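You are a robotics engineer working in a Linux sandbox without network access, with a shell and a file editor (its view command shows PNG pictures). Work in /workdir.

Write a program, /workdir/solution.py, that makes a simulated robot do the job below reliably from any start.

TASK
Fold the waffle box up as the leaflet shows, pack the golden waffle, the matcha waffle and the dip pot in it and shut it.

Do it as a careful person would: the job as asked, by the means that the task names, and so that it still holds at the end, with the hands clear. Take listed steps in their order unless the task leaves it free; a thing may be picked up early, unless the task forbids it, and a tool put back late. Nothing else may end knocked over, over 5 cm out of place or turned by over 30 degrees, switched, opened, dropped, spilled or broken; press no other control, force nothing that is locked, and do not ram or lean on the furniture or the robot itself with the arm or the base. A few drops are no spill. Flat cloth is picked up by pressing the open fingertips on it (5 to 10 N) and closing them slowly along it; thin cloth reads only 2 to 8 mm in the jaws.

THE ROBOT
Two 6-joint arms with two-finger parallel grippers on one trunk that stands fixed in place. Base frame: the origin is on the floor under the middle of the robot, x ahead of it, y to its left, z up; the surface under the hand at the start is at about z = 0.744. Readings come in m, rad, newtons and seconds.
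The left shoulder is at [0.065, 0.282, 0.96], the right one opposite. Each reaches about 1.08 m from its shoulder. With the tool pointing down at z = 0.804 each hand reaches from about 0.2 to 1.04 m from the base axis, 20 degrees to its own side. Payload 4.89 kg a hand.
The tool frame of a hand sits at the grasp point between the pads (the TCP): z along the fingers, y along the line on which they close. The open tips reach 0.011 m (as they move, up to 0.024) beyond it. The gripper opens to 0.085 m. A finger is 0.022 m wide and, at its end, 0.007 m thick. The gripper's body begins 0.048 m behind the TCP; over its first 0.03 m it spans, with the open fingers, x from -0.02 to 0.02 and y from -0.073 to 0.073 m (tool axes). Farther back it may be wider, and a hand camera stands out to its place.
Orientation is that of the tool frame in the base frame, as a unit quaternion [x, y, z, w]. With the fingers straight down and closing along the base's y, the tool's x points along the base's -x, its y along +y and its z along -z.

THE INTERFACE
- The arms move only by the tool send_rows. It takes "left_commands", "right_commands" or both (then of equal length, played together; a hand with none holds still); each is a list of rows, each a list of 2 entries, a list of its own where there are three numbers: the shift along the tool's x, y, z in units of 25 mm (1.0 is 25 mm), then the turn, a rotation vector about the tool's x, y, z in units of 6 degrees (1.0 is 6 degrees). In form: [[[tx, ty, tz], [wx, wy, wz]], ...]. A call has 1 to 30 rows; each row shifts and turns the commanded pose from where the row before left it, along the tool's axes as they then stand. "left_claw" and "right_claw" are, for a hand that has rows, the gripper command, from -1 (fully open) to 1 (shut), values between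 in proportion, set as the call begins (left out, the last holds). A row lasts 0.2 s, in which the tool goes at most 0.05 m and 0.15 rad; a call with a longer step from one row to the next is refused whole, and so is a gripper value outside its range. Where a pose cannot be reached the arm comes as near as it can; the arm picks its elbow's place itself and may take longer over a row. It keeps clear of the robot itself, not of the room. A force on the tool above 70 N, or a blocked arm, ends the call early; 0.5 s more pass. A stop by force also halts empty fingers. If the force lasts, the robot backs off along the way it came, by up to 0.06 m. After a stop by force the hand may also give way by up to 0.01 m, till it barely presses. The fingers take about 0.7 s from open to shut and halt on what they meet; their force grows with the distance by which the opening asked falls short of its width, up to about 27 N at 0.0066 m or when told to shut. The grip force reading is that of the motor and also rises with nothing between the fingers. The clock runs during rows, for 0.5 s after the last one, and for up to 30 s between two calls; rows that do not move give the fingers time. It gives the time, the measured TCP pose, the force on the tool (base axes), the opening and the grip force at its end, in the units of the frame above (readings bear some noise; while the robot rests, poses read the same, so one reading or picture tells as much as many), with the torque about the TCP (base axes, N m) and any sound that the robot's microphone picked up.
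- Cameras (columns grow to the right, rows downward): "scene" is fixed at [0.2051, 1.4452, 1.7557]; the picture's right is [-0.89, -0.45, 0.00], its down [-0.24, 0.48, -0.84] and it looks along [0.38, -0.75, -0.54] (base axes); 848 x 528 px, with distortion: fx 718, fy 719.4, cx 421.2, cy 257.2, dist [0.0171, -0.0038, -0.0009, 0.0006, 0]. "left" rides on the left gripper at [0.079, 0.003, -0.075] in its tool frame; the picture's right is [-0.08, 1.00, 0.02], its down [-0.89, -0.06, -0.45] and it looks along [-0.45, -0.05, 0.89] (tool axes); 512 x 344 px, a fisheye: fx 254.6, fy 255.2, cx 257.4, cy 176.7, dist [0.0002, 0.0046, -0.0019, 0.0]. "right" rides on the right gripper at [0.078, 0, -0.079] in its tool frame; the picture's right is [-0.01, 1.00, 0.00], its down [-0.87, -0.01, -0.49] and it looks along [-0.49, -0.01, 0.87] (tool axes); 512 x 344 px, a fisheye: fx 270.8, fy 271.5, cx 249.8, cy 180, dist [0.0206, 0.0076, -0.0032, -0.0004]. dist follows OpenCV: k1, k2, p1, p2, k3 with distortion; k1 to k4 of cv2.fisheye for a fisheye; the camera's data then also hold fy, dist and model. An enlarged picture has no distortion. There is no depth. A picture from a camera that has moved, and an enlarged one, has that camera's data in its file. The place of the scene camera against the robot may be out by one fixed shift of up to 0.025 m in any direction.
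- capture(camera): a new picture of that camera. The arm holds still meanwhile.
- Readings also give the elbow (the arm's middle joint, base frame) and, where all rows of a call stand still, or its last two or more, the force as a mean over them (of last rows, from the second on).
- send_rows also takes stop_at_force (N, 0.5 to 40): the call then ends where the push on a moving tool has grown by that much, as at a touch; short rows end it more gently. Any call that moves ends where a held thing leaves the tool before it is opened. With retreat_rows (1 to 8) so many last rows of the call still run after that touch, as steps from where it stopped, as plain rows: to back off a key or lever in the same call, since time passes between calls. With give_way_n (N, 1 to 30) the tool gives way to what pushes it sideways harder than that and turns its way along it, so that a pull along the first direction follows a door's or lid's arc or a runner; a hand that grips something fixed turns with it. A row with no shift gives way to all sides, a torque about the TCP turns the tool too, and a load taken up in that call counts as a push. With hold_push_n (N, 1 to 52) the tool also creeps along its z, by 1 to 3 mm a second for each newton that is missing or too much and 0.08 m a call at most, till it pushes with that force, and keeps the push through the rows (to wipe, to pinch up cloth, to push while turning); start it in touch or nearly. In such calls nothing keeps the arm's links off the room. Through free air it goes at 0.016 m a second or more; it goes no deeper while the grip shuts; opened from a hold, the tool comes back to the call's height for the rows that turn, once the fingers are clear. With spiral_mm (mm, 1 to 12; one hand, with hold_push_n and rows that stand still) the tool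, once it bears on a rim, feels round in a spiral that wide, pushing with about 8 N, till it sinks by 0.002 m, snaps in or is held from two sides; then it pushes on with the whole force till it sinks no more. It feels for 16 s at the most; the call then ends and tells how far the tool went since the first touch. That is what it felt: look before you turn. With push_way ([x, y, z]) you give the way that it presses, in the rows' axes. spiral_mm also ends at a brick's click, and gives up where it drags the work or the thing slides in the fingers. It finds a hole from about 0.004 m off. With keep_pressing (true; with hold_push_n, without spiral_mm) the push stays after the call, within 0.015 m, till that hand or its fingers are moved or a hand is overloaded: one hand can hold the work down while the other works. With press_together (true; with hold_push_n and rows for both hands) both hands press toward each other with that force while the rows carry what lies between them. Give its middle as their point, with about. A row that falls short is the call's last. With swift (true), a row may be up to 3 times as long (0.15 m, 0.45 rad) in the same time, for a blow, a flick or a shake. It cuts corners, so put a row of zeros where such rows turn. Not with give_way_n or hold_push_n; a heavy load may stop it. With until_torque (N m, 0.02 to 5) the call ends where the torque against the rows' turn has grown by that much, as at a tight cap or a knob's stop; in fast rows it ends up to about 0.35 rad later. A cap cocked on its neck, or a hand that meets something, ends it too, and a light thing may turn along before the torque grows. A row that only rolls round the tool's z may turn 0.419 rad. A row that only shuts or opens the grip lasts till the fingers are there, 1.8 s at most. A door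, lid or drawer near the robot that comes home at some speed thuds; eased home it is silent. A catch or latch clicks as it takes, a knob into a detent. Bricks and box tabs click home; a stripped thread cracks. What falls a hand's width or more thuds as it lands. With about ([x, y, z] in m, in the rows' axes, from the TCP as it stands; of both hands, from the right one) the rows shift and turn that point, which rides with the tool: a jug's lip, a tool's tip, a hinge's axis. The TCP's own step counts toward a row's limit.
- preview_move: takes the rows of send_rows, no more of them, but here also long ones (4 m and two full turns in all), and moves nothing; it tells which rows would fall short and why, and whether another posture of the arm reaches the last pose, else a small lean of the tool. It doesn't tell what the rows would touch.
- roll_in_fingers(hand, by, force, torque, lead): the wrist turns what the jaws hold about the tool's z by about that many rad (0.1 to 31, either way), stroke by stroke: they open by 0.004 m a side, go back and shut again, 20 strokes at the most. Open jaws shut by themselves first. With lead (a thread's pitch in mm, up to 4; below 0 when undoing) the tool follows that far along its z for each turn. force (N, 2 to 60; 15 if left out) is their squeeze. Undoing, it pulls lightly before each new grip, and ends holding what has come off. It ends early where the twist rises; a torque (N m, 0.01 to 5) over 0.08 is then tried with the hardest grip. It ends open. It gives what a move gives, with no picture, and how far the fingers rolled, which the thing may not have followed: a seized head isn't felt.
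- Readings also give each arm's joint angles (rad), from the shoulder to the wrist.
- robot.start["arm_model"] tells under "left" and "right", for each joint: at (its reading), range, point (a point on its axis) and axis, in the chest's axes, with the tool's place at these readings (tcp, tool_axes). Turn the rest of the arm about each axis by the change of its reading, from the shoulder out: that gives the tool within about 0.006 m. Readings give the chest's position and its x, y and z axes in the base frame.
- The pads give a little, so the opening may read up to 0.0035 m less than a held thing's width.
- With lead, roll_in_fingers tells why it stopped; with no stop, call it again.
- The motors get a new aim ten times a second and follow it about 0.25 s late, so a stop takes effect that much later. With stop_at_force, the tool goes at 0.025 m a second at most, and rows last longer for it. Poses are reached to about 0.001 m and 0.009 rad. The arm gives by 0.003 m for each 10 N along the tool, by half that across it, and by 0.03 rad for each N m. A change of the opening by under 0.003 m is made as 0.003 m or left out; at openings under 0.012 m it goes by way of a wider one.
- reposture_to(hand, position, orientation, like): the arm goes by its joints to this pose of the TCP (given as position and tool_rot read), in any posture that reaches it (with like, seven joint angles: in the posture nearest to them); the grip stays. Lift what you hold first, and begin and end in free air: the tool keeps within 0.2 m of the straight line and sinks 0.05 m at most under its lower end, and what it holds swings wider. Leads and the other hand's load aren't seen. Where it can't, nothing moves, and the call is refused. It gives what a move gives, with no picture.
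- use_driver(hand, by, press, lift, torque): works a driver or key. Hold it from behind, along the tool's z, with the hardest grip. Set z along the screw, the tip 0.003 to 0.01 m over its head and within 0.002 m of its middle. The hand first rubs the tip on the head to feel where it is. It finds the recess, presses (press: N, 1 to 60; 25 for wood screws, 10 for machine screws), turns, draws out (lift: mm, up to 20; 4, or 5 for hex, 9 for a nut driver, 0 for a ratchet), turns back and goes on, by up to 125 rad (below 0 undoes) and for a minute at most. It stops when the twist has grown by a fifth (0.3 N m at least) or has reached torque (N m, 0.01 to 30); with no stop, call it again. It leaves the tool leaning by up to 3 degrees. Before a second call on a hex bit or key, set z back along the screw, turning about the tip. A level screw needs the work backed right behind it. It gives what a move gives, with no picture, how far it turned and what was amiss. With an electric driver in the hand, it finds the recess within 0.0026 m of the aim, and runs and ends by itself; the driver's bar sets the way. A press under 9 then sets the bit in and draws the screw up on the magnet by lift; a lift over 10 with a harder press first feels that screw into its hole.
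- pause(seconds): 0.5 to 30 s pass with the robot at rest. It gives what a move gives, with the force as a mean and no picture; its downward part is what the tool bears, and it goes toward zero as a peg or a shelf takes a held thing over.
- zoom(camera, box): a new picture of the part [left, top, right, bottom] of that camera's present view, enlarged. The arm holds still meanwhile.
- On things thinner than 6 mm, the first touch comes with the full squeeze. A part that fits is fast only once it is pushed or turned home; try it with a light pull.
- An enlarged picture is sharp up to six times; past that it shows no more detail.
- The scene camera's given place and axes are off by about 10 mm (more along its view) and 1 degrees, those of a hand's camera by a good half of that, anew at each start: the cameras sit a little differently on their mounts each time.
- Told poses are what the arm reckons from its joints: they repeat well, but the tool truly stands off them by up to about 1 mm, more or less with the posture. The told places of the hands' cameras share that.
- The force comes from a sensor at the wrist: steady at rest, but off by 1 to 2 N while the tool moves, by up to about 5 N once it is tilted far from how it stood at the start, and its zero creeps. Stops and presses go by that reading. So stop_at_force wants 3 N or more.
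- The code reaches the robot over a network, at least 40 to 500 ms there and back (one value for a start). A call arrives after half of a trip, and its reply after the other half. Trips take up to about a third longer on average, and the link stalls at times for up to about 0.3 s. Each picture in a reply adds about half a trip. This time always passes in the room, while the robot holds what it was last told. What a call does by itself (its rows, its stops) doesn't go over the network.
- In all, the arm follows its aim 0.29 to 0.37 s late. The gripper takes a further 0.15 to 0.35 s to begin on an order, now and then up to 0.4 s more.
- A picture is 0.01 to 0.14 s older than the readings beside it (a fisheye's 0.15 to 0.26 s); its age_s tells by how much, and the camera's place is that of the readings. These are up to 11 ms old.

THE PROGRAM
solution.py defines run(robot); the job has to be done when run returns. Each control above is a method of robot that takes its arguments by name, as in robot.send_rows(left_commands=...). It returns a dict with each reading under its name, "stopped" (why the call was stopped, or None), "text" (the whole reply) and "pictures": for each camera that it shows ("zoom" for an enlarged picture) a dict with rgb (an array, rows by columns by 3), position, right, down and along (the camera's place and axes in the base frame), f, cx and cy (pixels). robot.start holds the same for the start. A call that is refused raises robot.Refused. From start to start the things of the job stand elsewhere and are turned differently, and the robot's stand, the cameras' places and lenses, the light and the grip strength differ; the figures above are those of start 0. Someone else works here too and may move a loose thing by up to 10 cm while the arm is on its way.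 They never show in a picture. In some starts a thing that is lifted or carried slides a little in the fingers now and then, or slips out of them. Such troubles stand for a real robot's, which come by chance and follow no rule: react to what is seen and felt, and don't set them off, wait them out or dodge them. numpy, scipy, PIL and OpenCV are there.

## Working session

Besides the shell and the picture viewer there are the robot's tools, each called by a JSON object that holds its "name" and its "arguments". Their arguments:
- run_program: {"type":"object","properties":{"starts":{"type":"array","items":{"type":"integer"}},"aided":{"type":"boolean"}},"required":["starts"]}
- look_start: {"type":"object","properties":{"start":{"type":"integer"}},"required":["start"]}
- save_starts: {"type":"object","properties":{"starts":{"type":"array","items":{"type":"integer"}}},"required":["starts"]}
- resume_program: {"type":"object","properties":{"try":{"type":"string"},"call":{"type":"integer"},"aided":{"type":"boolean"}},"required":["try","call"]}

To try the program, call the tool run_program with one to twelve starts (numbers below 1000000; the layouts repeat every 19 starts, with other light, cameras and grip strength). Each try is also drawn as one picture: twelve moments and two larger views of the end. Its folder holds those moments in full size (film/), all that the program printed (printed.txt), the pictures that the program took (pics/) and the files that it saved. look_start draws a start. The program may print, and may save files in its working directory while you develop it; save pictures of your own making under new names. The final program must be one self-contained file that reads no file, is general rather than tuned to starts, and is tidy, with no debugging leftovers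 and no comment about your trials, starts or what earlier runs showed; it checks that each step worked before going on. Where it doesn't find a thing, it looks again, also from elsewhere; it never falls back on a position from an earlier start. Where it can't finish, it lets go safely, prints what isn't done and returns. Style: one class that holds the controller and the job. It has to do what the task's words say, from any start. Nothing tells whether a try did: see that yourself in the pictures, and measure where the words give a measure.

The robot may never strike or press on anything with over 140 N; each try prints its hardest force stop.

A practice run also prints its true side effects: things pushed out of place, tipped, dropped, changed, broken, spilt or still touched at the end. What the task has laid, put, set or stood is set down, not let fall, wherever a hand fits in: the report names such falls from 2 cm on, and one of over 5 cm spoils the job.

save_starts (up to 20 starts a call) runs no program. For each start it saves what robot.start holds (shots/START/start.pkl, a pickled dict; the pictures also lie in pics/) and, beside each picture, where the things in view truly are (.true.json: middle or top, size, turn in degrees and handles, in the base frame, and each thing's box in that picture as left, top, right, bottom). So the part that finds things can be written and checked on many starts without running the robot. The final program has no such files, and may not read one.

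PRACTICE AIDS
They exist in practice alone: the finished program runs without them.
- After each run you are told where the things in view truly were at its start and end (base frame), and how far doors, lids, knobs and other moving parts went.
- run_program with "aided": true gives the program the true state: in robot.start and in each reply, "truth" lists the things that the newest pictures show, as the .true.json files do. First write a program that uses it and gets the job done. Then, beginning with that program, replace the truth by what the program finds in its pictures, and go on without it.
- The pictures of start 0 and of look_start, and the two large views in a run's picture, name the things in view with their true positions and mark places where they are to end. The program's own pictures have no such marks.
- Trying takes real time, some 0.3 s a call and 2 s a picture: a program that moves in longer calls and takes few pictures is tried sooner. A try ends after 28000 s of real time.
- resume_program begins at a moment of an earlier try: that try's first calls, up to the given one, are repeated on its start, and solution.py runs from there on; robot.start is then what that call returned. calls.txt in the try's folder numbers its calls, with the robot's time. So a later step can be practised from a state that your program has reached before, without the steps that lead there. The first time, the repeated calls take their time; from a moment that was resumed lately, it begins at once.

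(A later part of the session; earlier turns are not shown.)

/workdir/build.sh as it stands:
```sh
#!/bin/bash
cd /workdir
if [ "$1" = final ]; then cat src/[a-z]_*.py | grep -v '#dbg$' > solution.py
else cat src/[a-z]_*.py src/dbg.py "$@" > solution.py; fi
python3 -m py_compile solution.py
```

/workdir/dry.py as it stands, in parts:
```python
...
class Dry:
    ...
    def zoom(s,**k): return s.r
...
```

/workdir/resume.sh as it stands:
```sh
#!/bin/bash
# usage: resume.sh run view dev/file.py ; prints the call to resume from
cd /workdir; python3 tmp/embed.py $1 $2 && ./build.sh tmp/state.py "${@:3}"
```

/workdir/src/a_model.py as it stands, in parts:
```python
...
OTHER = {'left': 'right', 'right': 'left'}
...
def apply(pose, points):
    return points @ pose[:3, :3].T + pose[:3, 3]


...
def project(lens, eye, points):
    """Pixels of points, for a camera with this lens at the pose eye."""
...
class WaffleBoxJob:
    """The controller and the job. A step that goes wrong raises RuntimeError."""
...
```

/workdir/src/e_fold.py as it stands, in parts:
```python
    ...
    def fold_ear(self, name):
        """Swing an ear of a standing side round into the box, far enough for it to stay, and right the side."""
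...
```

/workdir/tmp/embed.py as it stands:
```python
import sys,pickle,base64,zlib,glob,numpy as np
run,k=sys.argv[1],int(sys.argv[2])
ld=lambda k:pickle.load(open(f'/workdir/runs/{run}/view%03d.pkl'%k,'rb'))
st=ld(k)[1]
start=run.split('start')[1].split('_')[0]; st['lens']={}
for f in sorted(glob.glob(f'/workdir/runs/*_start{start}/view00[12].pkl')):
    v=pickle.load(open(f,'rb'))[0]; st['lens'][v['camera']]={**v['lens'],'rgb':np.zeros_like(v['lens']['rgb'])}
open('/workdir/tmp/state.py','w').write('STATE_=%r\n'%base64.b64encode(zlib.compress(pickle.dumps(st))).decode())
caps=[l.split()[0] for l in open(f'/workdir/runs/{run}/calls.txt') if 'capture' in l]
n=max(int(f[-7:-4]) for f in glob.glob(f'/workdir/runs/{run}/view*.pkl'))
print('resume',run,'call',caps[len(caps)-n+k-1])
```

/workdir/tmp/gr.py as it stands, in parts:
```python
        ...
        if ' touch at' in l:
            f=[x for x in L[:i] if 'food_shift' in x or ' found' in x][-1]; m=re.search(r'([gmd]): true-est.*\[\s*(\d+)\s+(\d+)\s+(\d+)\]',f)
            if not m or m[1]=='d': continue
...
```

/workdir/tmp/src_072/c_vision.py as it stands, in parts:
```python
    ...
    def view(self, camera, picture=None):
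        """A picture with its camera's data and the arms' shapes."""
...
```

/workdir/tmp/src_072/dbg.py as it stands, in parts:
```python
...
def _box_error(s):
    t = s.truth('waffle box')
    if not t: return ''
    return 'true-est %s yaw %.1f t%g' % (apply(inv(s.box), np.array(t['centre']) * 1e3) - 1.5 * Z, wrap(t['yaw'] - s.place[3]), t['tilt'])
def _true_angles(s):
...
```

{"name": "run_program", "arguments": {"starts": [171,172,175,166,169,170,178], "aided": true}}

```text
start 171: the program ran to its end; ended at 3540 s after 1165 calls; force stops 1, the hardest at 70 N; side effects: wb plain was dropped, not set down; golden waffle was let fall 8 cm into its place; picture: runs/076_start171/film.png
truly, at the start (base frame, m): waffle box middle [0.749, 0.22, 0.745], turned -37.0 degrees; golden waffle middle [0.756, -0.267, 0.753], turned 115.0 degrees; waffle box inside top [0.75, 0.221, 0.747], turned -37.0 degrees; matcha waffle middle [0.92, -0.294, 0.753], turned 57.0 degrees; dip pot middle [0.829, -0.084, 0.756], turned 126.0 degrees; waffle box left front ear middle [0.593, 0.209, 0.745], turned to -0.0 degrees (shut 90.0, open 0.0); waffle box left side middle [0.655, 0.291, 0.745], turned to -0.0 degrees (shut 90.0, open 0.0); waffle box front wall middle [0.687, 0.137, 0.745], turned to -0.0 degrees (shut 90.0, open 0.0); waffle box wall top middle [0.669, 0.114, 0.745], turned to -0.0 degrees (shut 90.0, open 0.0); waffle box inner wall middle [0.651, 0.09, 0.745], turned to -0.0 degrees (shut 90.0, open 0.0); waffle box left back ear middle [0.717, 0.373, 0.745], turned to 0.0 degrees (shut 90.0, open 0.0); waffle box back wall middle [0.812, 0.302, 0.745], turned to -0.0 degrees (shut 90.0, open 0.0); waffle box right front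 ear middle [0.781, 0.067, 0.745], turned to -0.0 degrees (shut 90.0, open 0.0); waffle box right side middle [0.843, 0.148, 0.745], turned to -0.0 degrees (shut 90.0, open 0.0); waffle box right back ear middle [0.905, 0.23, 0.745], turned to 0.0 degrees (shut 90.0, open 0.0); waffle box left lid wing middle [0.787, 0.447, 0.745], turned to 0.0 degrees (shut 90.0, open 0.0)
truly, at the end (base frame, m): waffle box middle [0.752, 0.084, 0.745], turned 26.0 degrees; golden waffle middle [0.791, 0.13, 0.756], turned 116.0 degrees; waffle box inside top [0.751, 0.085, 0.747], turned 26.0 degrees; matcha waffle middle [0.758, 0.091, 0.756], turned 116.0 degrees; dip pot middle [0.711, 0.066, 0.759], turned 135.0 degrees; waffle box inner wall middle [0.792, 0.002, 0.798], turned to 62.9 degrees (shut 90.0, open 0.0); waffle box wall top middle [0.803, -0.02, 0.785], turned to 52.3 degrees (shut 90.0, open 0.0); waffle box front wall middle [0.794, -0.003, 0.763], turned to 42.4 degrees (shut 90.0, open 0.0); waffle box right front ear middle [0.841, 0.043, 0.772], turned to 86.5 degrees (shut 90.0, open 0.0); waffle box left front ear middle [0.729, -0.011, 0.772], turned to 86.1 degrees (shut 90.0, open 0.0); waffle box right side middle [0.834, 0.124, 0.772], turned to 89.9 degrees (shut 90.0, open 0.0); waffle box left side middle [0.67, 0.043, 0.772], turned to 89.5 degrees (shut 90.0, open 0.0); waffle box right back ear middle [0.774, 0.183, 0.772], turned to 75.8 degrees (shut 90.0, open 0.0); waffle box left back ear middle [0.66, 0.128, 0.772], turned to 76.0 degrees (shut 90.0, open 0.0); waffle box back wall middle [0.707, 0.176, 0.747], turned to 2.6 degrees (shut 90.0, open 0.0); waffle box lid middle [0.665, 0.263, 0.763], turned to 9.5 degrees (shut 90.0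, open 0.0)
truly, parts that move: waffle box left front ear turns from 90 (shut) to 0 (open) degrees: -0 at the start, -37.2 to 144.8 on the way, 86.1 at the end; waffle box left side turns from 90 (shut) to 0 (open) degrees: -0 at the start, -0 to 148.9 on the way, 89.5 at the end; waffle box front wall turns from 90 (shut) to 0 (open) degrees: -0 at the start, -0 to 90.5 on the way, 42.4 at the end; waffle box wall top turns from 90 (shut) to 0 (open) degrees: -0 at the start, -0 to 91.3 on the way, 52.3 at the end; waffle box inner wall turns from 90 (shut) to 0 (open) degrees: -0 at the start, -0 to 107.5 on the way, 62.9 at the end; waffle box left back ear turns from 90 (shut) to 0 (open) degrees: 0 at the start, -37.1 to 129.8 on the way, 76 at the end; waffle box back wall turns from 90 (shut) to 0 (open) degrees: -0 at the start, -0.4 to 90.9 on the way, 2.6 at the end; waffle box right front ear turns from 90 (shut) to 0 (open) degrees: -0 at the start, -39.8 to 144.2 on the way, 86.5 at the end
Gave up because the back wall is not folded. Not done: raise lid (back wall, lid, flap); shut (back wall, lid, flap).

start 172: the program ran to its end; ended at 2806 s after 1019 calls; force stops 1, the hardest at 99 N; side effects: none; picture: runs/076_start172/film.png
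truly, at the start (base frame, m): waffle box middle [0.839, 0.011, 0.742], turned 169.0 degrees; golden waffle middle [0.869, -0.385, 0.75], turned -44.0 degrees; waffle box inside top [0.839, 0.009, 0.744], turned 169.0 degrees; matcha waffle middle [0.648, -0.347, 0.75], turned 113.0 degrees; dip pot middle [0.958, -0.382, 0.753], turned 70.0 degrees; waffle box right side middle [0.723, 0.034, 0.742], turned to -0.0 degrees (shut 90.0, open 0.0); waffle box right front ear middle [0.743, 0.134, 0.742], turned to -0.0 degrees (shut 90.0, open 0.0); waffle box right back ear middle [0.704, -0.067, 0.742], turned to 0.0 degrees (shut 90.0, open 0.0); waffle box right lid wing middle [0.695, -0.169, 0.742], turned to 0.0 degrees (shut 90.0, open 0.0); waffle box front wall middle [0.859, 0.112, 0.742], turned to -0.0 degrees (shut 90.0, open 0.0); waffle box wall top middle [0.865, 0.142, 0.742], turned to -0.0 degrees (shut 90.0, open 0.0); waffle box inner wall middle [0.87, 0.171, 0.742], turned to -0.0 degrees (shut 90.0, open 0.0); waffle box back wall middle [0.819, -0.09, 0.742], turned to -0.0 degrees (shut 90.0, open 0.0); waffle box lid flap middle [0.782, -0.278, 0.742], turned to 0.0 degrees (shut 90.0, open 0.0)
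truly, at the end (base frame, m): waffle box middle [0.686, 0.311, 0.742], turned -178.0 degrees; golden waffle middle [0.744, 0.29, 0.753], turned 94.0 degrees; waffle box inside top [0.686, 0.31, 0.744], turned -178.0 degrees; matcha waffle middle [0.69, 0.285, 0.753], turned 91.0 degrees; dip pot middle [0.635, 0.281, 0.756], turned 101.0 degrees; waffle box left back ear middle [0.752, 0.232, 0.769], turned to 74.7 degrees (shut 90.0, open 0.0); waffle box left side middle [0.777, 0.314, 0.769], turned to 89.0 degrees (shut 90.0, open 0.0); waffle box left lid wing middle [0.778, 0.127, 0.804], turned to 90.1 degrees (shut 90.0, open 0.0); waffle box back wall middle [0.689, 0.209, 0.748], turned to 12.1 degrees (shut 90.0, open 0.0); waffle box right back ear middle [0.625, 0.229, 0.769], turned to 75.8 degrees (shut 90.0, open 0.0); waffle box lid middle [0.692, 0.118, 0.784], turned to 13.6 degrees (shut 90.0, open 0.0); waffle box wall top middle [0.683, 0.385, 0.795], turned to 89.2 degrees (shut 90.0, open 0.0); waffle box left front ear middle [0.746, 0.387, 0.769], turned to 89.6 degrees (shut 90.0, open 0.0); waffle box inner wall middle [0.683, 0.381, 0.769], turned to 90.0 degrees (shut 90.0, open 0.0); waffle box front wall middle [0.683, 0.388, 0.769], turned to 89.5 degrees (shut 90.0, open 0.0); waffle box right side middle [0.594, 0.308, 0.769], turned to 89.2 degrees (shut 90.0, open 0.0)
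truly, parts that move: waffle box right side turns from 90 (shut) to 0 (open) degrees: -0 at the start, -0 to 149.5 on the way, 89.2 at the end; waffle box right front ear turns from 90 (shut) to 0 (open) degrees: -0 at the start, -39.7 to 145 on the way, 89.6 at the end; waffle box right back ear turns from 90 (shut) to 0 (open) degrees: 0 at the start, -39.6 to 130.4 on the way, 75.8 at the end; waffle box right lid wing turns from 90 (shut) to 0 (open) degrees: 0 at the start, 0 to 160.8 on the way, 92.7 at the end; waffle box front wall turns from 90 (shut) to 0 (open) degrees: -0 at the start, -0 to 90.5 on the way, 89.5 at the end; waffle box wall top turns from 90 (shut) to 0 (open) degrees: -0 at the start, -0 to 97.2 on the way, 89.2 at the end; waffle box inner wall turns from 90 (shut) to 0 (open) degrees: -0 at the start, -0 to 109.1 on the way, 90 at the end; waffle box back wall turns from 90 (shut) to 0 (open) degrees: -0 at the start, -0.2 to 90.5 on the way, 12.1 at the end
Gave up because the box has slipped away. Not done: shut (back wall, lid, flap).

start 175: the program ran to its end; ended at 3181 s after 1186 calls; force stops 3, the hardest at 137 N; side effects: none; picture: runs/076_start175/film.png
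truly, at the start (base frame, m): waffle box middle [0.775, 0.021, 0.743], turned -175.0 degrees; golden waffle middle [0.71, -0.399, 0.752], turned -164.0 degrees; waffle box inside top [0.775, 0.019, 0.744], turned -175.0 degrees; matcha waffle middle [0.867, -0.503, 0.752], turned 32.0 degrees; dip pot middle [0.893, -0.363, 0.754], turned -135.0 degrees; waffle box right front ear middle [0.647, 0.112, 0.743], turned to -0.0 degrees (shut 90.0, open 0.0); waffle box right side middle [0.657, 0.01, 0.743], turned to -0.0 degrees (shut 90.0, open 0.0); waffle box right back ear middle [0.667, -0.092, 0.743], turned to 0.0 degrees (shut 90.0, open 0.0); waffle box front wall middle [0.765, 0.124, 0.743], turned to -0.0 degrees (shut 90.0, open 0.0); waffle box wall top middle [0.762, 0.153, 0.743], turned to -0.0 degrees (shut 90.0, open 0.0); waffle box inner wall middle [0.759, 0.183, 0.743], turned to -0.0 degrees (shut 90.0, open 0.0); waffle box right lid wing middle [0.687, -0.193, 0.743], turned to 0.0 degrees (shut 90.0, open 0.0); waffle box lid flap middle [0.803, -0.273, 0.743], turned to 0.0 degrees (shut 90.0, open 0.0); waffle box back wall middle [0.784, -0.082, 0.743], turned to -0.0 degrees (shut 90.0, open 0.0); waffle box lid middle [0.794, -0.18, 0.743], turned to 0.0 degrees (shut 90.0, open 0.0); waffle box left front ear middle [0.882, 0.134, 0.743], turned to -0.0 degrees (shut 90.0, open 0.0)
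truly, at the end (base frame, m): waffle box middle [0.708, 0.128, 0.743], turned 179.0 degrees; golden waffle middle [0.763, 0.126, 0.755], turned -92.0 degrees; waffle box inside top [0.707, 0.127, 0.744], turned 179.0 degrees; matcha waffle middle [0.712, 0.126, 0.755], turned 88.0 degrees; dip pot middle [0.657, 0.128, 0.757], turned -107.0 degrees; waffle box inner wall middle [0.709, 0.22, 0.793], turned to 64.0 degrees (shut 90.0, open 0.0); waffle box front wall middle [0.709, 0.225, 0.76], turned to 40.3 degrees (shut 90.0, open 0.0); waffle box left front ear middle [0.771, 0.202, 0.769], turned to 87.0 degrees (shut 90.0, open 0.0); waffle box right front ear middle [0.647, 0.205, 0.769], turned to 86.4 degrees (shut 90.0, open 0.0); waffle box left side middle [0.799, 0.127, 0.77], turned to 90.5 degrees (shut 90.0, open 0.0); waffle box right side middle [0.616, 0.13, 0.77], turned to 90.0 degrees (shut 90.0, open 0.0); waffle box left back ear middle [0.769, 0.047, 0.769], turned to 76.0 degrees (shut 90.0, open 0.0); waffle box right back ear middle [0.643, 0.049, 0.769], turned to 76.1 degrees (shut 90.0, open 0.0); waffle box back wall middle [0.706, 0.025, 0.745], turned to 4.0 degrees (shut 90.0, open 0.0); waffle box lid middle [0.704, -0.07, 0.764], turned to 10.2 degrees (shut 90.0, open 0.0); waffle box left lid wing middle [0.791, -0.07, 0.785], turned to 89.8 degrees (shut 90.0, open 0.0)
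truly, parts that move: waffle box right front ear turns from 90 (shut) to 0 (open) degrees: -0 at the start, -42.3 to 144.4 on the way, 86.4 at the end; waffle box right side turns from 90 (shut) to 0 (open) degrees: -0 at the start, -0 to 150.2 on the way, 90 at the end; waffle box right back ear turns from 90 (shut) to 0 (open) degrees: 0 at the start, -42.2 to 130.2 on the way, 76.1 at the end; waffle box front wall turns from 90 (shut) to 0 (open) degrees: -0 at the start, -0 to 90.5 on the way, 40.3 at the end; waffle box wall top turns from 90 (shut) to 0 (open) degrees: -0 at the start, -0 to 95.5 on the way, 54.9 at the end; waffle box inner wall turns from 90 (shut) to 0 (open) degrees: -0 at the start, -0 to 110.5 on the way, 64 at the end; waffle box right lid wing turns from 90 (shut) to 0 (open) degrees: 0 at the start, 0 to 162.3 on the way, 96.4 at the end; waffle box lid flap turns from 90 (shut) to 0 (open) degrees: 0 at the start, -19.2 to 124.3 on the way, 39.9 at the end
Gave up because the box can't be made out. Not done: raise lid (back wall, lid, flap); shut (back wall, lid, flap).

start 166: the program ran to its end; ended at 2455 s after 904 calls; force stops 0; side effects: none; picture: runs/076_start166/film.png
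truly, at the start (base frame, m): waffle box middle [0.752, 0.183, 0.744], turned 29.0 degrees; golden waffle middle [0.79, -0.395, 0.753], turned 95.0 degrees; waffle box inside top [0.751, 0.184, 0.745], turned 29.0 degrees; matcha waffle middle [1.016, -0.278, 0.753], turned 147.0 degrees; dip pot middle [0.952, -0.139, 0.755], turned 68.0 degrees; waffle box left back ear middle [0.599, 0.214, 0.744], turned to 0.0 degrees (shut 90.0, open 0.0); waffle box left lid wing middle [0.558, 0.308, 0.744], turned to 0.0 degrees (shut 90.0, open 0.0); waffle box left side middle [0.649, 0.125, 0.744], turned to 0.0 degrees (shut 90.0, open 0.0); waffle box back wall middle [0.701, 0.273, 0.744], turned to -0.0 degrees (shut 90.0, open 0.0); waffle box lid middle [0.653, 0.358, 0.744], turned to -0.0 degrees (shut 90.0, open 0.0); waffle box left front ear middle [0.7, 0.036, 0.744], turned to -0.0 degrees (shut 90.0, open 0.0); waffle box lid flap middle [0.607, 0.439, 0.744], turned to 0.0 degrees (shut 90.0, open 0.0); waffle box front wall middle [0.803, 0.093, 0.744], turned to -0.0 degrees (shut 90.0, open 0.0); waffle box right back ear middle [0.804, 0.33, 0.744], turned to 0.0 degrees (shut 90.0, open 0.0); waffle box wall top middle [0.818, 0.067, 0.744], turned to -0.0 degrees (shut 90.0, open 0.0)
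truly, at the end (base frame, m): waffle box middle [0.723, 0.128, 0.744], turned 7.0 degrees
truly, parts that move: waffle box left back ear turns from 90 (shut) to 0 (open) degrees: 0 at the start, -35.4 to 149 on the way, 89.5 at the end; waffle box left lid wing turns from 90 (shut) to 0 (open) degrees: 0 at the start, 0 to 162.5 on the way, 94.8 at the end; waffle box left side turns from 90 (shut) to 0 (open) degrees: 0 at the start, 0 to 148.5 on the way, 89.8 at the end; waffle box back wall turns from 90 (shut) to 0 (open) degrees: -0 at the start, -0.3 to 90.5 on the way, 87.6 at the end; waffle box lid turns from 90 (shut) to 0 (open) degrees: -0 at the start, -0 to 91.8 on the way, 91.8 at the end; waffle box left front ear turns from 90 (shut) to 0 (open) degrees: -0 at the start, -35.4 to 146.5 on the way, 89.6 at the end; waffle box lid flap turns from 90 (shut) to 0 (open) degrees: 0 at the start, 0 to 112.9 on the way, 87.9 at the end; waffle box front wall turns from 90 (shut) to 0 (open) degrees: -0 at the start, -0 to 90.5 on the way, 89.5 at the end

start 169: the program ran to its end; ended at 2516 s after 935 calls; force stops 0; side effects: none; picture: runs/076_start169/film.png
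truly, at the start (base frame, m): waffle box middle [0.827, 0.318, 0.74], turned 36.0 degrees; golden waffle middle [0.791, -0.139, 0.749], turned -7.0 degrees; waffle box inside top [0.826, 0.32, 0.742], turned 36.0 degrees; matcha waffle middle [1.053, -0.097, 0.749], turned 169.0 degrees; dip pot middle [0.762, 0.021, 0.75], turned 114.0 degrees; waffle box left lid wing middle [0.621, 0.423, 0.74], turned to 0.0 degrees (shut 90.0, open 0.0); waffle box left back ear middle [0.672, 0.333, 0.74], turned to 0.0 degrees (shut 90.0, open 0.0); waffle box lid middle [0.71, 0.482, 0.74], turned to 0.0 degrees (shut 90.0, open 0.0); waffle box lid flap middle [0.656, 0.558, 0.74], turned to 0.0 degrees (shut 90.0, open 0.0); waffle box left side middle [0.731, 0.25, 0.74], turned to -0.0 degrees (shut 90.0, open 0.0); waffle box back wall middle [0.767, 0.402, 0.74], turned to -0.0 degrees (shut 90.0, open 0.0)
truly, at the end (base frame, m): 
truly, parts that move: waffle box left lid wing turns from 90 (shut) to 0 (open) degrees: 0 at the start, -0.3 to 160.3 on the way, 94.5 at the end; waffle box left back ear turns from 90 (shut) to 0 (open) degrees: 0 at the start, -38.8 to 149.4 on the way, 89.5 at the end; waffle box lid turns from 90 (shut) to 0 (open) degrees: 0 at the start, -0.1 to 91.6 on the way, 91.6 at the end; waffle box lid flap turns from 90 (shut) to 0 (open) degrees: 0 at the start, 0 to 114.7 on the way, 88 at the end; waffle box left side turns from 90 (shut) to 0 (open) degrees: -0 at the start, -0 to 149.3 on the way, 90 at the end; waffle box back wall turns from 90 (shut) to 0 (open) degrees: -0 at the start, -0.1 to 90.5 on the way, 87.6 at the end; waffle box right side turns from 90 (shut) to 0 (open) degrees: -0 at the start, -0 to 150.5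 on the way, 90.4 at the end; waffle box right back ear turns from 90 (shut) to 0 (open) degrees: 0 at the start, -43.7 to 148.4 on the way, 89.5 at the end

start 170: the program ran to its end; ended at 2372 s after 858 calls; force stops 0; side effects: none; picture: runs/076_start170/film.png
truly, at the start (base frame, m): waffle box middle [0.754, 0.427, 0.743], turned 77.0 degrees; golden waffle middle [0.831, 0.11, 0.751], turned -168.0 degrees; waffle box inside top [0.752, 0.427, 0.745], turned 77.0 degrees; matcha waffle middle [1.087, 0.278, 0.751], turned 82.0 degrees; dip pot middle [0.724, 0.191, 0.753], turned 62.0 degrees; waffle box lid middle [0.557, 0.471, 0.743], turned to 0.0 degrees (shut 90.0, open 0.0); waffle box lid flap middle [0.466, 0.492, 0.743], turned to 0.0 degrees (shut 90.0, open 0.0); waffle box right lid wing middle [0.578, 0.577, 0.743], turned to 0.0 degrees (shut 90.0, open 0.0); waffle box back wall middle [0.653, 0.45, 0.743], turned to -0.0 degrees (shut 90.0, open 0.0); waffle box left lid wing middle [0.531, 0.367, 0.743], turned to 0.0 degrees (shut 90.0, open 0.0); waffle box right back ear middle [0.68, 0.565, 0.743], turned to 0.0 degrees (shut 90.0, open 0.0); waffle box left back ear middle [0.628, 0.334, 0.743], turned to 0.0 degrees (shut 90.0, open 0.0); waffle box right side middle [0.78, 0.542, 0.743], turned to -0.0 degrees (shut 90.0, open 0.0); waffle box left side middle [0.728, 0.312, 0.743], turned to -0.0 degrees (shut 90.0, open 0.0); waffle box front wall middle [0.854, 0.404, 0.743], turned to -0.0 degrees (shut 90.0, open 0.0); waffle box right front ear middle [0.88, 0.519, 0.743], turned to -0.0 degrees (shut 90.0, open 0.0)
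truly, at the end (base frame, m): 
truly, parts that move: waffle box lid turns from 90 (shut) to 0 (open) degrees: 0 at the start, -0.1 to 92.2 on the way, 92.2 at the end; waffle box lid flap turns from 90 (shut) to 0 (open) degrees: 0 at the start, 0 to 117 on the way, 87.5 at the end; waffle box right lid wing turns from 90 (shut) to 0 (open) degrees: 0 at the start, 0 to 158.8 on the way, 94.1 at the end; waffle box back wall turns from 90 (shut) to 0 (open) degrees: -0 at the start, -0.4 to 90.5 on the way, 87.6 at the end; waffle box left lid wing turns from 90 (shut) to 0 (open) degrees: 0 at the start, 0 to 162.2 on the way, 95.4 at the end; waffle box right back ear turns from 90 (shut) to 0 (open) degrees: 0 at the start, -40.3 to 148.5 on the way, 89.5 at the end; waffle box left back ear turns from 90 (shut) to 0 (open) degrees: 0 at the start, -35.5 to 148.2 on the way, 89.5 at the end; waffle box right side turns from 90 (shut) to 0 (open) degrees: -0 at the start, -0 to 149.7 on the way, 89.9 at the end

start 178: the program ran to its end; ended at 2593 s after 941 calls; force stops 0; side effects: none; picture: runs/076_start178/film.png
truly, at the start (base frame, m): waffle box middle [0.702, 0.353, 0.734], turned 53.0 degrees; golden waffle middle [0.917, 0.234, 0.742], turned 174.0 degrees; waffle box inside top [0.7, 0.354, 0.736], turned 53.0 degrees; matcha waffle middle [0.884, 0.067, 0.742], turned 32.0 degrees; dip pot middle [0.964, 0.033, 0.744], turned -9.0 degrees; waffle box lid middle [0.542, 0.475, 0.734], turned to 0.0 degrees (shut 90.0, open 0.0); waffle box right lid wing middle [0.604, 0.562, 0.734], turned to 0.0 degrees (shut 90.0, open 0.0); waffle box lid flap middle [0.468, 0.532, 0.734], turned to 0.0 degrees (shut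 90.0, open 0.0); waffle box back wall middle [0.62, 0.416, 0.734], turned to -0.0 degrees (shut 90.0, open 0.0); waffle box right back ear middle [0.692, 0.509, 0.734], turned to 0.0 degrees (shut 90.0, open 0.0); waffle box left lid wing middle [0.474, 0.392, 0.734], turned to 0.0 degrees (shut 90.0, open 0.0); waffle box left back ear middle [0.549, 0.321, 0.734], turned to 0.0 degrees (shut 90.0, open 0.0); waffle box right side middle [0.773, 0.447, 0.734], turned to -0.0 degrees (shut 90.0, open 0.0); waffle box left side middle [0.63, 0.259, 0.734], turned to 0.0 degrees (shut 90.0, open 0.0); waffle box front wall middle [0.784, 0.29, 0.734], turned to -0.0 degrees (shut 90.0, open 0.0); waffle box leaflet middle [0.928, 0.604, 0.865], turned -49.0 degrees
truly, at the end (base frame, m): 
truly, parts that move: waffle box lid turns from 90 (shut) to 0 (open) degrees: 0 at the start, -0.1 to 92.7 on the way, 92.7 at the end; waffle box right lid wing turns from 90 (shut) to 0 (open) degrees: 0 at the start, 0 to 160.2 on the way, 90.8 at the end; waffle box lid flap turns from 90 (shut) to 0 (open) degrees: 0 at the start, 0 to 117.6 on the way, 87.1 at the end; waffle box back wall turns from 90 (shut) to 0 (open) degrees: -0 at the start, -0.3 to 90.5 on the way, 87.7 at the end; waffle box right back ear turns from 90 (shut) to 0 (open) degrees: 0 at the start, -45 to 150.8 on the way, 89.5 at the end; waffle box left lid wing turns from 90 (shut) to 0 (open) degrees: 0 at the start, -0.2 to 162.5 on the way, 95.4 at the end; waffle box left back ear turns from 90 (shut) to 0 (open) degrees: 0 at the start, -41.5 to 151 on the way, 89.5 at the end; waffle box right side turns from 90 (shut) to 0 (open) degrees: -0 at the start, -0 to 151 on the way, 89.7 at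 the end
```

```bash
cd /workdir; grep -E "TROUBLE|EXC|slack True" runs/076_start*/log.txt | cut -c10-150; cat runs/076_start*/printed.txt | cut -c1-100
```

```text
start171/log.txt:122 slack True
start171/log.txt:961 TROUBLE the back wall is not folded
start171/log.txt:1085 TROUBLE the back wall is not folded
start171/log.txt:1377 TROUBLE the box can't be made out
start171/log.txt:1744 TROUBLE the box has moved
start171/log.txt:1839 TROUBLE the box can't be made out
start171/log.txt:2261 TROUBLE the golden waffle has slipped out
start171/log.txt:2423 TROUBLE the box can't be made out
start171/log.txt:3121 TROUBLE the back wall is not folded
start171/log.txt:3268 TROUBLE the back wall is not folded
start171/log.txt:3403 TROUBLE the back wall is not folded
start171/log.txt:3523 TROUBLE the back wall is not folded
start172/log.txt:141 slack True
start172/log.txt:939 TROUBLE the back wall is not folded
start172/log.txt:1421 TROUBLE the flap is not folded
start172/log.txt:2373 TROUBLE the box has slipped away
start172/log.txt:2514 TROUBLE the box has slipped away
start172/log.txt:2653 TROUBLE the box has slipped away
start172/log.txt:2796 TROUBLE the box has slipped away
start175/log.txt:115 slack True
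start175/log.txt:395 TROUBLE the left arm stopped: stopped in row 6 (left hand): the force on the tool changed by as much as was asked; the c
start175/log.txt:480 TROUBLE the left arm stopped: stopped in row 6 (left hand): the force on the tool changed by as much as was asked; the c
start175/log.txt:555 TROUBLE the left arm stopped: stopped in row 6 (left hand): the force on the tool changed by as much as was asked; the c
start175/log.txt:675 TROUBLE the right arm stopped: stopped in row 8 (right hand): the force on the tool changed by as much as was asked; the
start175/log.txt:1162 TROUBLE the right arm stopped: stopped in row 10 (right hand): the force on the tool passed its limit at 70 N (the read
start175/log.txt:1266 TROUBLE the back wall is not folded
start175/log.txt:2804 TROUBLE the back wall is not folded
start175/log.txt:2960 TROUBLE the back wall is not folded
start175/log.txt:3091 TROUBLE the back wall is not folded
start175/log.txt:3172 TROUBLE the box can't be made out
Gave up because the back wall is not folded. Not done: raise lid (back wall, lid, flap); shut (back 
Gave up because the box has slipped away. Not done: shut (back wall, lid, flap).
Gave up because the box can't be made out. Not done: raise lid (back wall, lid, flap); shut (back wa
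```

```bash
cd /workdir && awk '$1>=150 && $1<=700' runs/076_start175/log.txt | grep -vE "view|resync| sw |press |slide|move by" | cut -c1-150 | sed 's/true-est/te/' | grep -vE "^[0-9]+ box.* t0 $"; echo; awk '$1>=1000 && $1<=1100' runs/076_start172/log.txt | grep -E " sw |>>" | cut -c1-130
```

```text
192 pressed to 152.3
196 pressed to 152.0
205 pressed to 151.4
214 box 0.82 0.80 0.80 0.82 te [1.  0.3 0.4] yaw -0.5 t0 RS 82/88
214 CHECK right side 
214 STEP fold_up left side
265 team left room 25 cost 0 hold 1
327 pressed to 152.6
331 pressed to 152.8
340 pressed to 152.4
349 box 0.69 0.68 0.69 0.69 te [0.5 0.5 0.4] yaw -0.5 t0 LS 88/87
349 CHECK left side 
349 STEP fold_ear left back ear
349 team left room 25 cost 3 hold 1
392 >> ["stopped in row 6 (left hand): the force on the tool changed by as much as was asked; the commanded pose now lies on the row's line, as far al
395 TROUBLE the left arm stopped: stopped in row 6 (left hand): the force on the tool changed by as much as was asked; the commanded pose now lies on 
395 STEP fold_ear left back ear
426 box 0.57 0.57 0.58 0.57 te [-0.2  1.6  0.4] yaw -0.3 t0 LBE 3/3
426 team left room 25 cost 3 hold 1
477 >> ["stopped in row 6 (left hand): the force on the tool changed by as much as was asked; the commanded pose now lies on the row's line, as far al
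480 TROUBLE the left arm stopped: stopped in row 6 (left hand): the force on the tool changed by as much as was asked; the commanded pose now lies on 
480 STEP fold_ear left back ear
510 box 0.57 0.57 0.57 0.57 te [0.4 1.4 0.4] yaw 0.0 t0 LBE 4/3
510 team left room 25 cost 3 hold 1
553 >> ["stopped in row 6 (left hand): the force on the tool changed by as much as was asked; the commanded pose now lies on the row's line, as far al
555 TROUBLE the left arm stopped: stopped in row 6 (left hand): the force on the tool changed by as much as was asked; the commanded pose now lies on 
555 STEP fold_ear left back ear
580 box 0.57 0.57 0.58 0.57 te [0.  1.5 0.4] yaw 0.2 t0 LBE 4/4
580 team right room 25 cost 9 hold 1
626 ear 90 r at [-45.6  85.3  17.1] err [0.6 0.3 0.2] F [-0.9  2.5  0.3] w0.0 LBE=90.3 LS=91.1 te [-0.9  1.   0.4] yaw -0.0 t0
634 ear top r at [-48.6  53.1  17.3] err [0.6 0.3 0.3] F [-0.4  2.6  0.1] w0.0 LBE=129.9 LS=89.2 te [-0.9  1.   0.4] yaw -0.0 t0
637 ear off r at [-117.7   62.8   42.6] err [ 0.6 -0.6  0.7] F [-1.   0.7 -0.5] w0.0 LBE=76 LS=87.3 te [-0.9  1.   0.4] yaw -0.0 t0
640 side r at [-104.    64.4   43. ] err [-5.7  1.   1. ] F [-20.1   0.2  -2.3] w0.0 LS=92.1 te [0.1 1.  0.4] yaw -1.0 t0
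649 box 0.59 0.59 0.59 0.59 te [0.4 0.6 0.4] yaw -0.3 t0 LBE 79/76
649 CHECK left back ear LS=90.1
649 STEP fold_ear right back ear
649 team right room 25 cost 0 hold 0
673 >> ["stopped in row 8 (right hand): the force on the tool changed by as much as was asked; the commanded pose now lies on the row's line, as far a
675 TROUBLE the right arm stopped: stopped in row 8 (right hand): the force on the tool changed by as much as was asked; the commanded pose now lies o
675 STEP fold_ear right back ear
690 box 0.58 0.58 0.54 0.58 te [-0.2  1.6  0.4] yaw -0.5 t0 RBE 31/22
699 box 0.53 0.54 0.51 0.53 te [-0.4  1.5  0.4] yaw -0.5 t0 RBE 31/22
699 team right room 25 cost 0 hold 1

1010  sw r [247.    8.7] F [0.1 0.5] L=4
1012  sw r [247.2  -0.2] F [0.1 5.5] L=0.5
1013  sw r [238.5  -0.7] F [2.4 3.3] 
1015  sw r [236.9  -0.7] F [9.2 2.9] LF=17.2
1016  sw r [236.5  -0.5] F [11.8  1.7] 
1017  sw r [236.5  -0.7] F [13.9  3. ] 
1020  sw r [212.7  31.1] F [ 0.2 -0.7] L=11.7 LF=13.7
1021  sw r [205.9  76.9] F [-0.1 -1.5] BW=1.8
1025  sw r [194.4 101.1] F [-1.4 -2.3] BW=8.7 LF=7.7
1027  sw r [162.5 143.5] F [-5.2 -8.3] BW=17.3 LF=1.1
1028  sw r [122.3 172.9] F [ -6.7 -18.3] BW=22.4 IW=101.5 LBE=78.9 LS=88.2 LF=-4.8 RBE=78.3 RS=88 WT=77.6
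1030 >> ['stopped in row 5 (left hand): the force on the tool passed its limit at 99 N (the readings are from after the stop); the
1034  sw r [ 78.4 204.6] F [-0.2 -3.1] LF=-5
1035  sw r [ 26.  216.7] F [ 0.7 -3.7] BW=66.6 LBE=87.6 LF=-10 RBE=87.6
1037  sw r [-27.4 216.4] F [ 1.8 -2.4] BW=82.9 LBE=89 LF=-13.8 RBE=89
1039  sw r [-76.7 200.3] F [ 5.4 -6.3] BW=90.5 L=30.7 LF=-19.6 RBE=90.1
1040  sw r [-53.2 211.2] F [ 2.1 -3.3] LBE=89.8 LF=-15.7
1042  sw r [ -1.2 219. ] F [ 1.1 -3.6] BW=77.4 LBE=88.5 LF=-11.4 RBE=88.5
1044  sw r [ 52.  213.7] F [-0.4 -2.4] BW=62.9 LBE=87.2 LF=-7.1 RBE=87.2
1046  sw r [102.1 195.1] F [-0.6 -0.4] BW=48 LBE=85.6 LF=-2.8 RBE=85.6
1047  sw r [146.8 164.7] F [1.  1.5] BW=33.4 LBE=83.2 LF=1.6 RBE=83.2
1049  sw r [166.2 145.6] F [1.3 1.8] BW=26 LBE=81.2 LF=3.7 RBE=81.2
1054  sw r [250.3 131.6] F [-0.3 -0.4] BW=30.6 LBE=82.5 LF=1.8 RBE=82.4
```

```bash
cd /workdir && grep -c "changed by as much" runs/06[1-9]*/log.txt runs/07*/log.txt | grep -v ":0" | tr '\n' ' '; grep -n -i "stop" runs/076_start175/calls.txt | grep -i "changed\|stopped" | cut -c1-300 | head -5; grep -m1 "changed by" runs/076_start175/log.txt | cut -c1-400; grep -m1 "TROUBLE the left arm" runs/076_start175/log.txt; awk '$1>=699 && $1<=1170' runs/076_start175/log.txt | grep -E "STEP|ear |side |>>|stop |team" | cut -c1-130 | sed 's/true-est.*//'; grep -h "ear 90" runs/06[678]*/log.txt runs/07[016]*/log.txt | grep -oE " [LR]S=[0-9]+" | cut -d= -f2 | sort -n | uniq -c | tr '\n' ' '
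```

```text
runs/061_start108/log.txt:1 runs/061_start95/log.txt:1 runs/061_start98/log.txt:1 runs/066_start102/log.txt:2 runs/066_start104/log.txt:2 runs/066_start108/log.txt:2 runs/066_start96/log.txt:1 runs/066_start97/log.txt:2 runs/066_start99/log.txt:2 runs/067_start97/log.txt:2 runs/067_start99/log.txt:4 runs/068_start101/log.txt:3 runs/068_start104/log.txt:1 runs/068_start127/log.txt:1 runs/068_start130/log.txt:1 runs/068_start99/log.txt:2 runs/070_start137/log.txt:1 runs/070_start138/log.txt:1 runs/070_start140/log.txt:1 runs/070_start141/log.txt:5 runs/071_start134/log.txt:1 runs/072_start154/log.txt:1 runs/072_start156/log.txt:1 runs/075_start168/log.txt:2 runs/075_start173/log.txt:1 runs/076_start175/log.txt:8 392 >> ["stopped in row 6 (left hand): the force on the tool changed by as much as was asked; the commanded pose now lies on the row's line, as far along as th"]
395 TROUBLE the left arm stopped: stopped in row 6 (left hand): the force on the tool changed by as much as was asked; the commanded pose now lies on the row's line, as far along as the tool got
699 team right room 25 cost 0 hold 1
758 ear 90 r at [46.2 85.1 17.8] err [-0.3 -0.3  0.8] F [ 0.4  1.6 -1.2] w0.0 RBE=90.7 
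766 ear top r at [48.8 53.5 17.3] err [0.2 0.  0.3] F [-0.3  0.9 -1.1] w0.0 RBE=130.1 RS=85.8 
769 ear off r at [117.7  63.2  42.7] err [-0.1 -0.1  0.7] F [ 0.1  0.7 -1.3] w0.0 RBE=76.2 
772 side r at [99.7 63.1 42.1] err [ 2.3 -0.1  0.1] F [7.5 1.2 0.9] w0.0 RS=92.1 
781 CHECK right back ear RS=89.6
781 STEP fold_ear left front ear
781 team left room 25 cost 0 hold 1
846 ear 90 l at [-46.5 -85.8  17.9] err [-0.1 -0.4  0.9] F [-1.  -1.7  0.1] w0.0 LFE=88.8 
854 ear top l at [-56.7 -42.4  17.3] err [-0.1 -0.5  0.3] F [-0.9 -1.1  0.3] w0.0 LFE=144.7 LS=85.9 
857 ear off l at [-118.5  -63.3   42.4] err [-0.7  0.1  0.4] F [-1.3 -0.7 -0.4] w0.0 LFE=84.9 
860 side l at [-100.4  -63.3   41.7] err [-3.   0.  -0.3] F [-9.   0.1 -1.9] w0.0 FW=0 LS=92 
869 CHECK left front ear LS=90.5
869 STEP fold_ear right front ear
869 team left room 25 cost 0 hold 1
916 ear 90 l at [ 46.8 -84.9  16.5] err [ 0.4  0.5 -0.5] F [ 0.5 -1.8 -0.6] w0.0 RFE=90.7 RS=91 
926 ear top l at [ 56.  -40.4  16.3] err [-0.6  1.4 -0.7] F [-0.1 -0.7 -1. ] w0.0 RFE=144.4 RS=85.2 
929 ear off l at [117.2 -61.4  41.4] err [-0.4  1.7 -0.6] F [-0.5 -0.6 -0.2] w0.0 RFE=85 
932 side l at [101.4 -61.3  41.4] err [ 4.   1.8 -0.6] F [14.2 -1.7  2.8] w0.0 RS=92 
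941 CHECK right front ear RS=90
941 STEP break_wall ('front wall', 'wall top', 'inner wall')
941 team left room 25 cost 0 hold 0
979 STEP roll_front ('front wall', 'wall top', 'inner wall')
979 team left room 18 cost 0 hold 1
1103 >> ['heard: click, click']
1105 STEP break_wall ('back wall', 'lid', 'flap')
1105 team right room 25 cost 4 hold 1
1159 >> ['stopped in row 10 (right hand): the force on the tool passed its limit at 70 N (the readings are from after the stop); t
1159 stop l at [5.8 6.5 8.6] err [-5.5 -1.3 22.2] F [1.8 0.5 5.4] w0.0 LF=18.7 
1159 stop r at [-13.1 294.   45.1] err [0. 0. 0.] F [ 1.   2.7 -1. ] w56.9  
1162 STEP break_wall ('back wall', 'lid', 'flap')
      2 86       3 87       4 88      20 89      63 90      89 91 
```

```bash
cd /workdir
grep -n "^349 view" runs/076_start175/log.txt; cat > dev/x15.py <<'E'
def trial(s):
    global VERBOSE; VERBOSE = True
    s.carried = None; s.subject = 'left back ear'
    rp = WaffleBoxJob.run_path
    def run_path(s, hand, path, width=None, **o):
        if o.get('stop_at_force') != 15: return rp(s, hand, path, width, **o)
        s.note('R', np.round(path[3][:3, :3].T * 100).tolist())
        for a, b in zip(path, path[1:]):
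            for t in (.5, 1):
                p = b.copy(); p[:3, 3] = a[:3, 3] * (1 - t) + b[:3, 3] * t
                try: rp(s, hand, [p], width, **o)
                except RuntimeError:
                    s.log('STOP', hand); s.log('H', OTHER[hand]); s.view('left'); s.view('right'); v = s.view('scene')
                    p = project(v.lens, v.eye, apply(s.box, np.array([[-80, 90, 30.]])))[0]
                    s.robot.zoom(camera='scene', box=[int(p[0]-70), int(p[1]-45), int(p[0]+70), int(p[1]+45)])
                    raise
                s.log('e', hand)
        raise RuntimeError('end')
    WaffleBoxJob.run_path = run_path
    s.fold_ear('left back ear')
E
./resume.sh 076_start175 $(grep "^349 view" runs/076_start175/log.txt | cut -d' ' -f3) dev/x15.py
```

```text
80:349 view 22 left
resume 076_start175 call 121
```

{"name": "resume_program", "arguments": {"try": "076_start175", "call": 121, "aided": true}}

```text
start 175: the program ran to its end; ended at 416 s after 36 calls; force stops 1, the hardest at 70 N; side effects: waffle box is still touched; waffle box left back ear is still touched; picture: runs/077_start175/film.png
truly, at the start (base frame, m): waffle box middle [0.775, 0.021, 0.743], turned -175.0 degrees; golden waffle middle [0.71, -0.399, 0.752], turned -164.0 degrees; waffle box inside top [0.775, 0.019, 0.744], turned -175.0 degrees; matcha waffle middle [0.867, -0.503, 0.752], turned 32.0 degrees; dip pot middle [0.893, -0.363, 0.754], turned -135.0 degrees; waffle box right front ear middle [0.647, 0.112, 0.743], turned to -0.0 degrees (shut 90.0, open 0.0); waffle box right side middle [0.657, 0.01, 0.743], turned to -0.0 degrees (shut 90.0, open 0.0); waffle box right back ear middle [0.667, -0.092, 0.743], turned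 to 0.0 degrees (shut 90.0, open 0.0); waffle box front wall middle [0.765, 0.124, 0.743], turned to -0.0 degrees (shut 90.0, open 0.0); waffle box wall top middle [0.762, 0.153, 0.743], turned to -0.0 degrees (shut 90.0, open 0.0); waffle box inner wall middle [0.759, 0.183, 0.743], turned to -0.0 degrees (shut 90.0, open 0.0); waffle box right lid wing middle [0.687, -0.193, 0.743], turned to 0.0 degrees (shut 90.0, open 0.0); waffle box lid flap middle [0.803, -0.273, 0.743], turned to 0.0 degrees (shut 90.0, open 0.0); waffle box back wall middle [0.784, -0.082, 0.743], turned to -0.0 degrees (shut 90.0, open 0.0); waffle box lid middle [0.794, -0.18, 0.743], turned to 0.0 degrees (shut 90.0, open 0.0); waffle box left front ear middle [0.882, 0.134, 0.743], turned to -0.0 degrees (shut 90.0, open 0.0)
truly, at the end (base frame, m): waffle box middle [0.703, 0.124, 0.743], turned 179.0 degrees; golden waffle middle [0.71, -0.399, 0.752], turned -164.0 degrees; waffle box inside top [0.703, 0.123, 0.744], turned 179.0 degrees; matcha waffle middle [0.867, -0.503, 0.752], turned 32.0 degrees; dip pot middle [0.893, -0.363, 0.754], turned -135.0 degrees; waffle box left back ear middle [0.764, 0.05, 0.77], turned to 90.2 degrees (shut 90.0, open 0.0); waffle box back wall middle [0.701, 0.021, 0.743], turned to 0.0 degrees (shut 90.0, open 0.0); waffle box right side middle [0.611, 0.125, 0.77], turned to 89.0 degrees (shut 90.0, open 0.0); waffle box front wall middle [0.704, 0.228, 0.743], turned to 0.9 degrees (shut 90.0, open 0.0); waffle box right front ear middle [0.601, 0.226, 0.769], turned to -21.8 degrees (shut 90.0, open 0.0); waffle box left side middle [0.794, 0.123, 0.77], turned to 89.3 degrees (shut 90.0, open 0.0); waffle box wall top middle [0.704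, 0.257, 0.744], turned to 0.0 degrees (shut 90.0, open 0.0); waffle box lid middle [0.7, -0.077, 0.743], turned to -0.0 degrees (shut 90.0, open 0.0); waffle box left lid wing middle [0.807, -0.081, 0.743], turned to 0.1 degrees (shut 90.0, open 0.0); waffle box inner wall middle [0.705, 0.287, 0.744], turned to 0.0 degrees (shut 90.0, open 0.0); waffle box left front ear middle [0.807, 0.223, 0.769], turned to -23.2 degrees (shut 90.0, open 0.0)
truly, parts that move: waffle box right front ear turns from 90 (shut) to 0 (open) degrees: -0 at the start, -42.3 to -0 on the way, -21.8 at the end; waffle box right side turns from 90 (shut) to 0 (open) degrees: -0 at the start, -0 to 150.2 on the way, 89 at the end; waffle box right back ear turns from 90 (shut) to 0 (open) degrees: 0 at the start, -42.2 to 0 on the way, -21.7 at the end; waffle box front wall turns from 90 (shut) to 0 (open) degrees: -0 at the start, -0 to 2.6 on the way, 0.9 at the end; waffle box wall top turns from 90 (shut) to 0 (open) degrees: -0 at the start, -0 to -0 on the way, 0 at the end; waffle box inner wall turns from 90 (shut) to 0 (open) degrees: -0 at the start, -0 to -0 on the way, 0 at the end; waffle box right lid wing turns from 90 (shut) to 0 (open) degrees: 0 at the start, 0 to 0 on the way, 0 at the end; waffle box lid flap turns from 90 (shut) to 0 (open) degrees: 0 at the start, 0 to 0 on the way, 0 at the end
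```

```bash
cd /workdir; cut -c1-150 runs/077_start175/log.txt | sed 's/true-est/te/'; ls runs/077_start175/pics
```

```text
350 team left room 25 cost 3 hold 1
356 resync left [ 0.4  0.8 -1.2] 0.008
375 press r at [ 15.9 -34.6   9.8] err [-2.6 -2.3 28.4] F [ 0.3  2.1 49.8] w0.0 LBE=-23.2 LFE=-23.3 LS=87.4 RBE=-21.7 RFE=-21.8 RS=89.2 te [1.  
380 resync left [ 1.1  1.  -1. ] 0.005
381 view 23 left
381 box 0.73 0.73 0.73 0.73 te [0.5 1.2 0.4] yaw -0.4 t0 
392 R [[-0.0, -100.0, -3.0], [-100.0, 1.0, -4.0], [5.0, 3.0, -100.0]]
394 e l at [-119.7  108.5   12.6] err [-0.4 -0.5  0.7] F [-0.1  0.2  0. ] w0.0 LBE=-17.4 te [0.5 1.2 0.4] yaw -0.4 t0
395 e l at [-114.7  113.    13.5] err [-0.8 -0.8  1.5] F [-1.1 -2.   4.1] w0.0 LBE=-7.3 te [0.5 1.2 0.4] yaw -0.4 t0
396 e l at [-107.2  114.5   13.8] err [-0.3 -0.8  2. ] F [-1.2 -0.8  3.5] w0.0 LBE=-3.3 LS=91.4 te [0.5 1.2 0.4] yaw -0.4 t0
397 e l at [-100.2  117.8   13.3] err [-0.2 -0.5  1.3] F [-0.8  0.   4. ] w0.0 LBE=3.1 LS=96.1 te [0.5 1.2 0.4] yaw -0.4 t0
398 e l at [-95.  117.8  12.2] err [ 0.  -0.3 -0.1] F [-0.4  0.8  0.1] w0.0 LBE=10.4 te [0.5 1.2 0.4] yaw -0.4 t0
399 e l at [-90.6 119.8  13.3] err [-0.1  0.2  0.5] F [-0.6  0.4 -0.1] w0.0 LBE=16.1 te [0.5 1.2 0.4] yaw -0.4 t0
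400 e l at [-89.  118.8  13.3] err [-3.4  0.4  0.1] F [-9.3  1.9 -1.4] w0.0 BW=-0.8 LBE=17 LS=98.6 te [0.5 1.2 0.4] yaw -0.4 t0
402 e l at [-84.7 118.6  13.9] err [-4.2 -0.2  0.3] F [-13.8   0.9  -1.4] w0.0 BW=-4.3 FW=1.1 LS=107.8 L=3.2 te [0.5 1.2 1.4] yaw -0.4 t1
403 e l at [-81.8 117.3  14.7] err [-6.3  0.9  0.6] F [-18.3   4.3  -2. ] w0.0 BW=-6.5 LBE=20.3 LS=110.8 L=4.9 te [1.5 1.2 2.4] yaw -0.4 t2
404 e l at [-77.2 115.9  16.5] err [-7.1  0.5  2.1] F [-23.1   4.2  -0.1] w0.0 BW=-8.4 FW=2.2 LBE=25.6 LS=109.9 L=6.2 te [1.5 1.2 3.4] yaw -0.4 
405 e l at [-72.8 113.   18.8] err [-7.4  1.7  3.8] F [-21.8   8.7   1.5] w0.0 LBE=33.1 LS=105.8 te [2.5 1.2 3.4] yaw -0.4 t2
406 e l at [-69.  110.6  19.9] err [-8.8  2.1  4.6] F [-27.3   9.8   3. ] w0.0 BW=-9.8 LBE=39.4 LS=103.7 L=7.3 te [2.5 0.2 3.4] yaw -0.4 t3
407 >> ['stopped in row 2 (right hand): the force on the tool passed its limit at 70 N (the readings are from after the stop); the commanded pose is n
407 stop l at [-65.9 108.2  19.2] err [0. 0. 0.] F [-0.3  1.4  0. ] w0.0 BW=-0 FW=0.9 LBE=49.6 LS=90.2 L=0 te [5.5 1.2 0.4] yaw -1.4 t0
407 stop r at [ 18.3 -34.9  10.5] err [ 0.2 -3.6 29.2] F [1.8 1.  3.9] w0.0  te [5.5 1.2 0.4] yaw -1.4 t0
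412 e l at [-55.5 102.7  16.5] err [0.6 0.  0.6] F [ 0.1  2.4 -0.1] w0.0 LBE=64.6 LS=91.1 te [4.5 1.2 0.4] yaw -1.4 t0
413 e l at [-51.3  98.   16.3] err [ 0.3 -0.   0.1] F [-0.6  1.8 -0.1] w0.0 LBE=72.9 te [4.5 1.2 0.4] yaw -1.4 t0
414 e l at [-48.5  91.3  17.5] err [ 0.9 -0.1  0.8] F [-0.3  2.5 -0.1] w0.0 LBE=82.7 LS=89.6 te [4.5 1.2 0.4] yaw -1.4 t0
416 e l at [-46.   86.1  17.1] err [0.4 0.7 0.1] F [-0.6  2.6 -0.2] w0.0 LBE=90.2 te [4.5 1.2 0.4] yaw -1.4 t0
416 EXC RuntimeError('end') [('fold_ear', 1391), ('run_path', 2029)]
154_left.json
154_left.png
170_left.json
170_left.png
```

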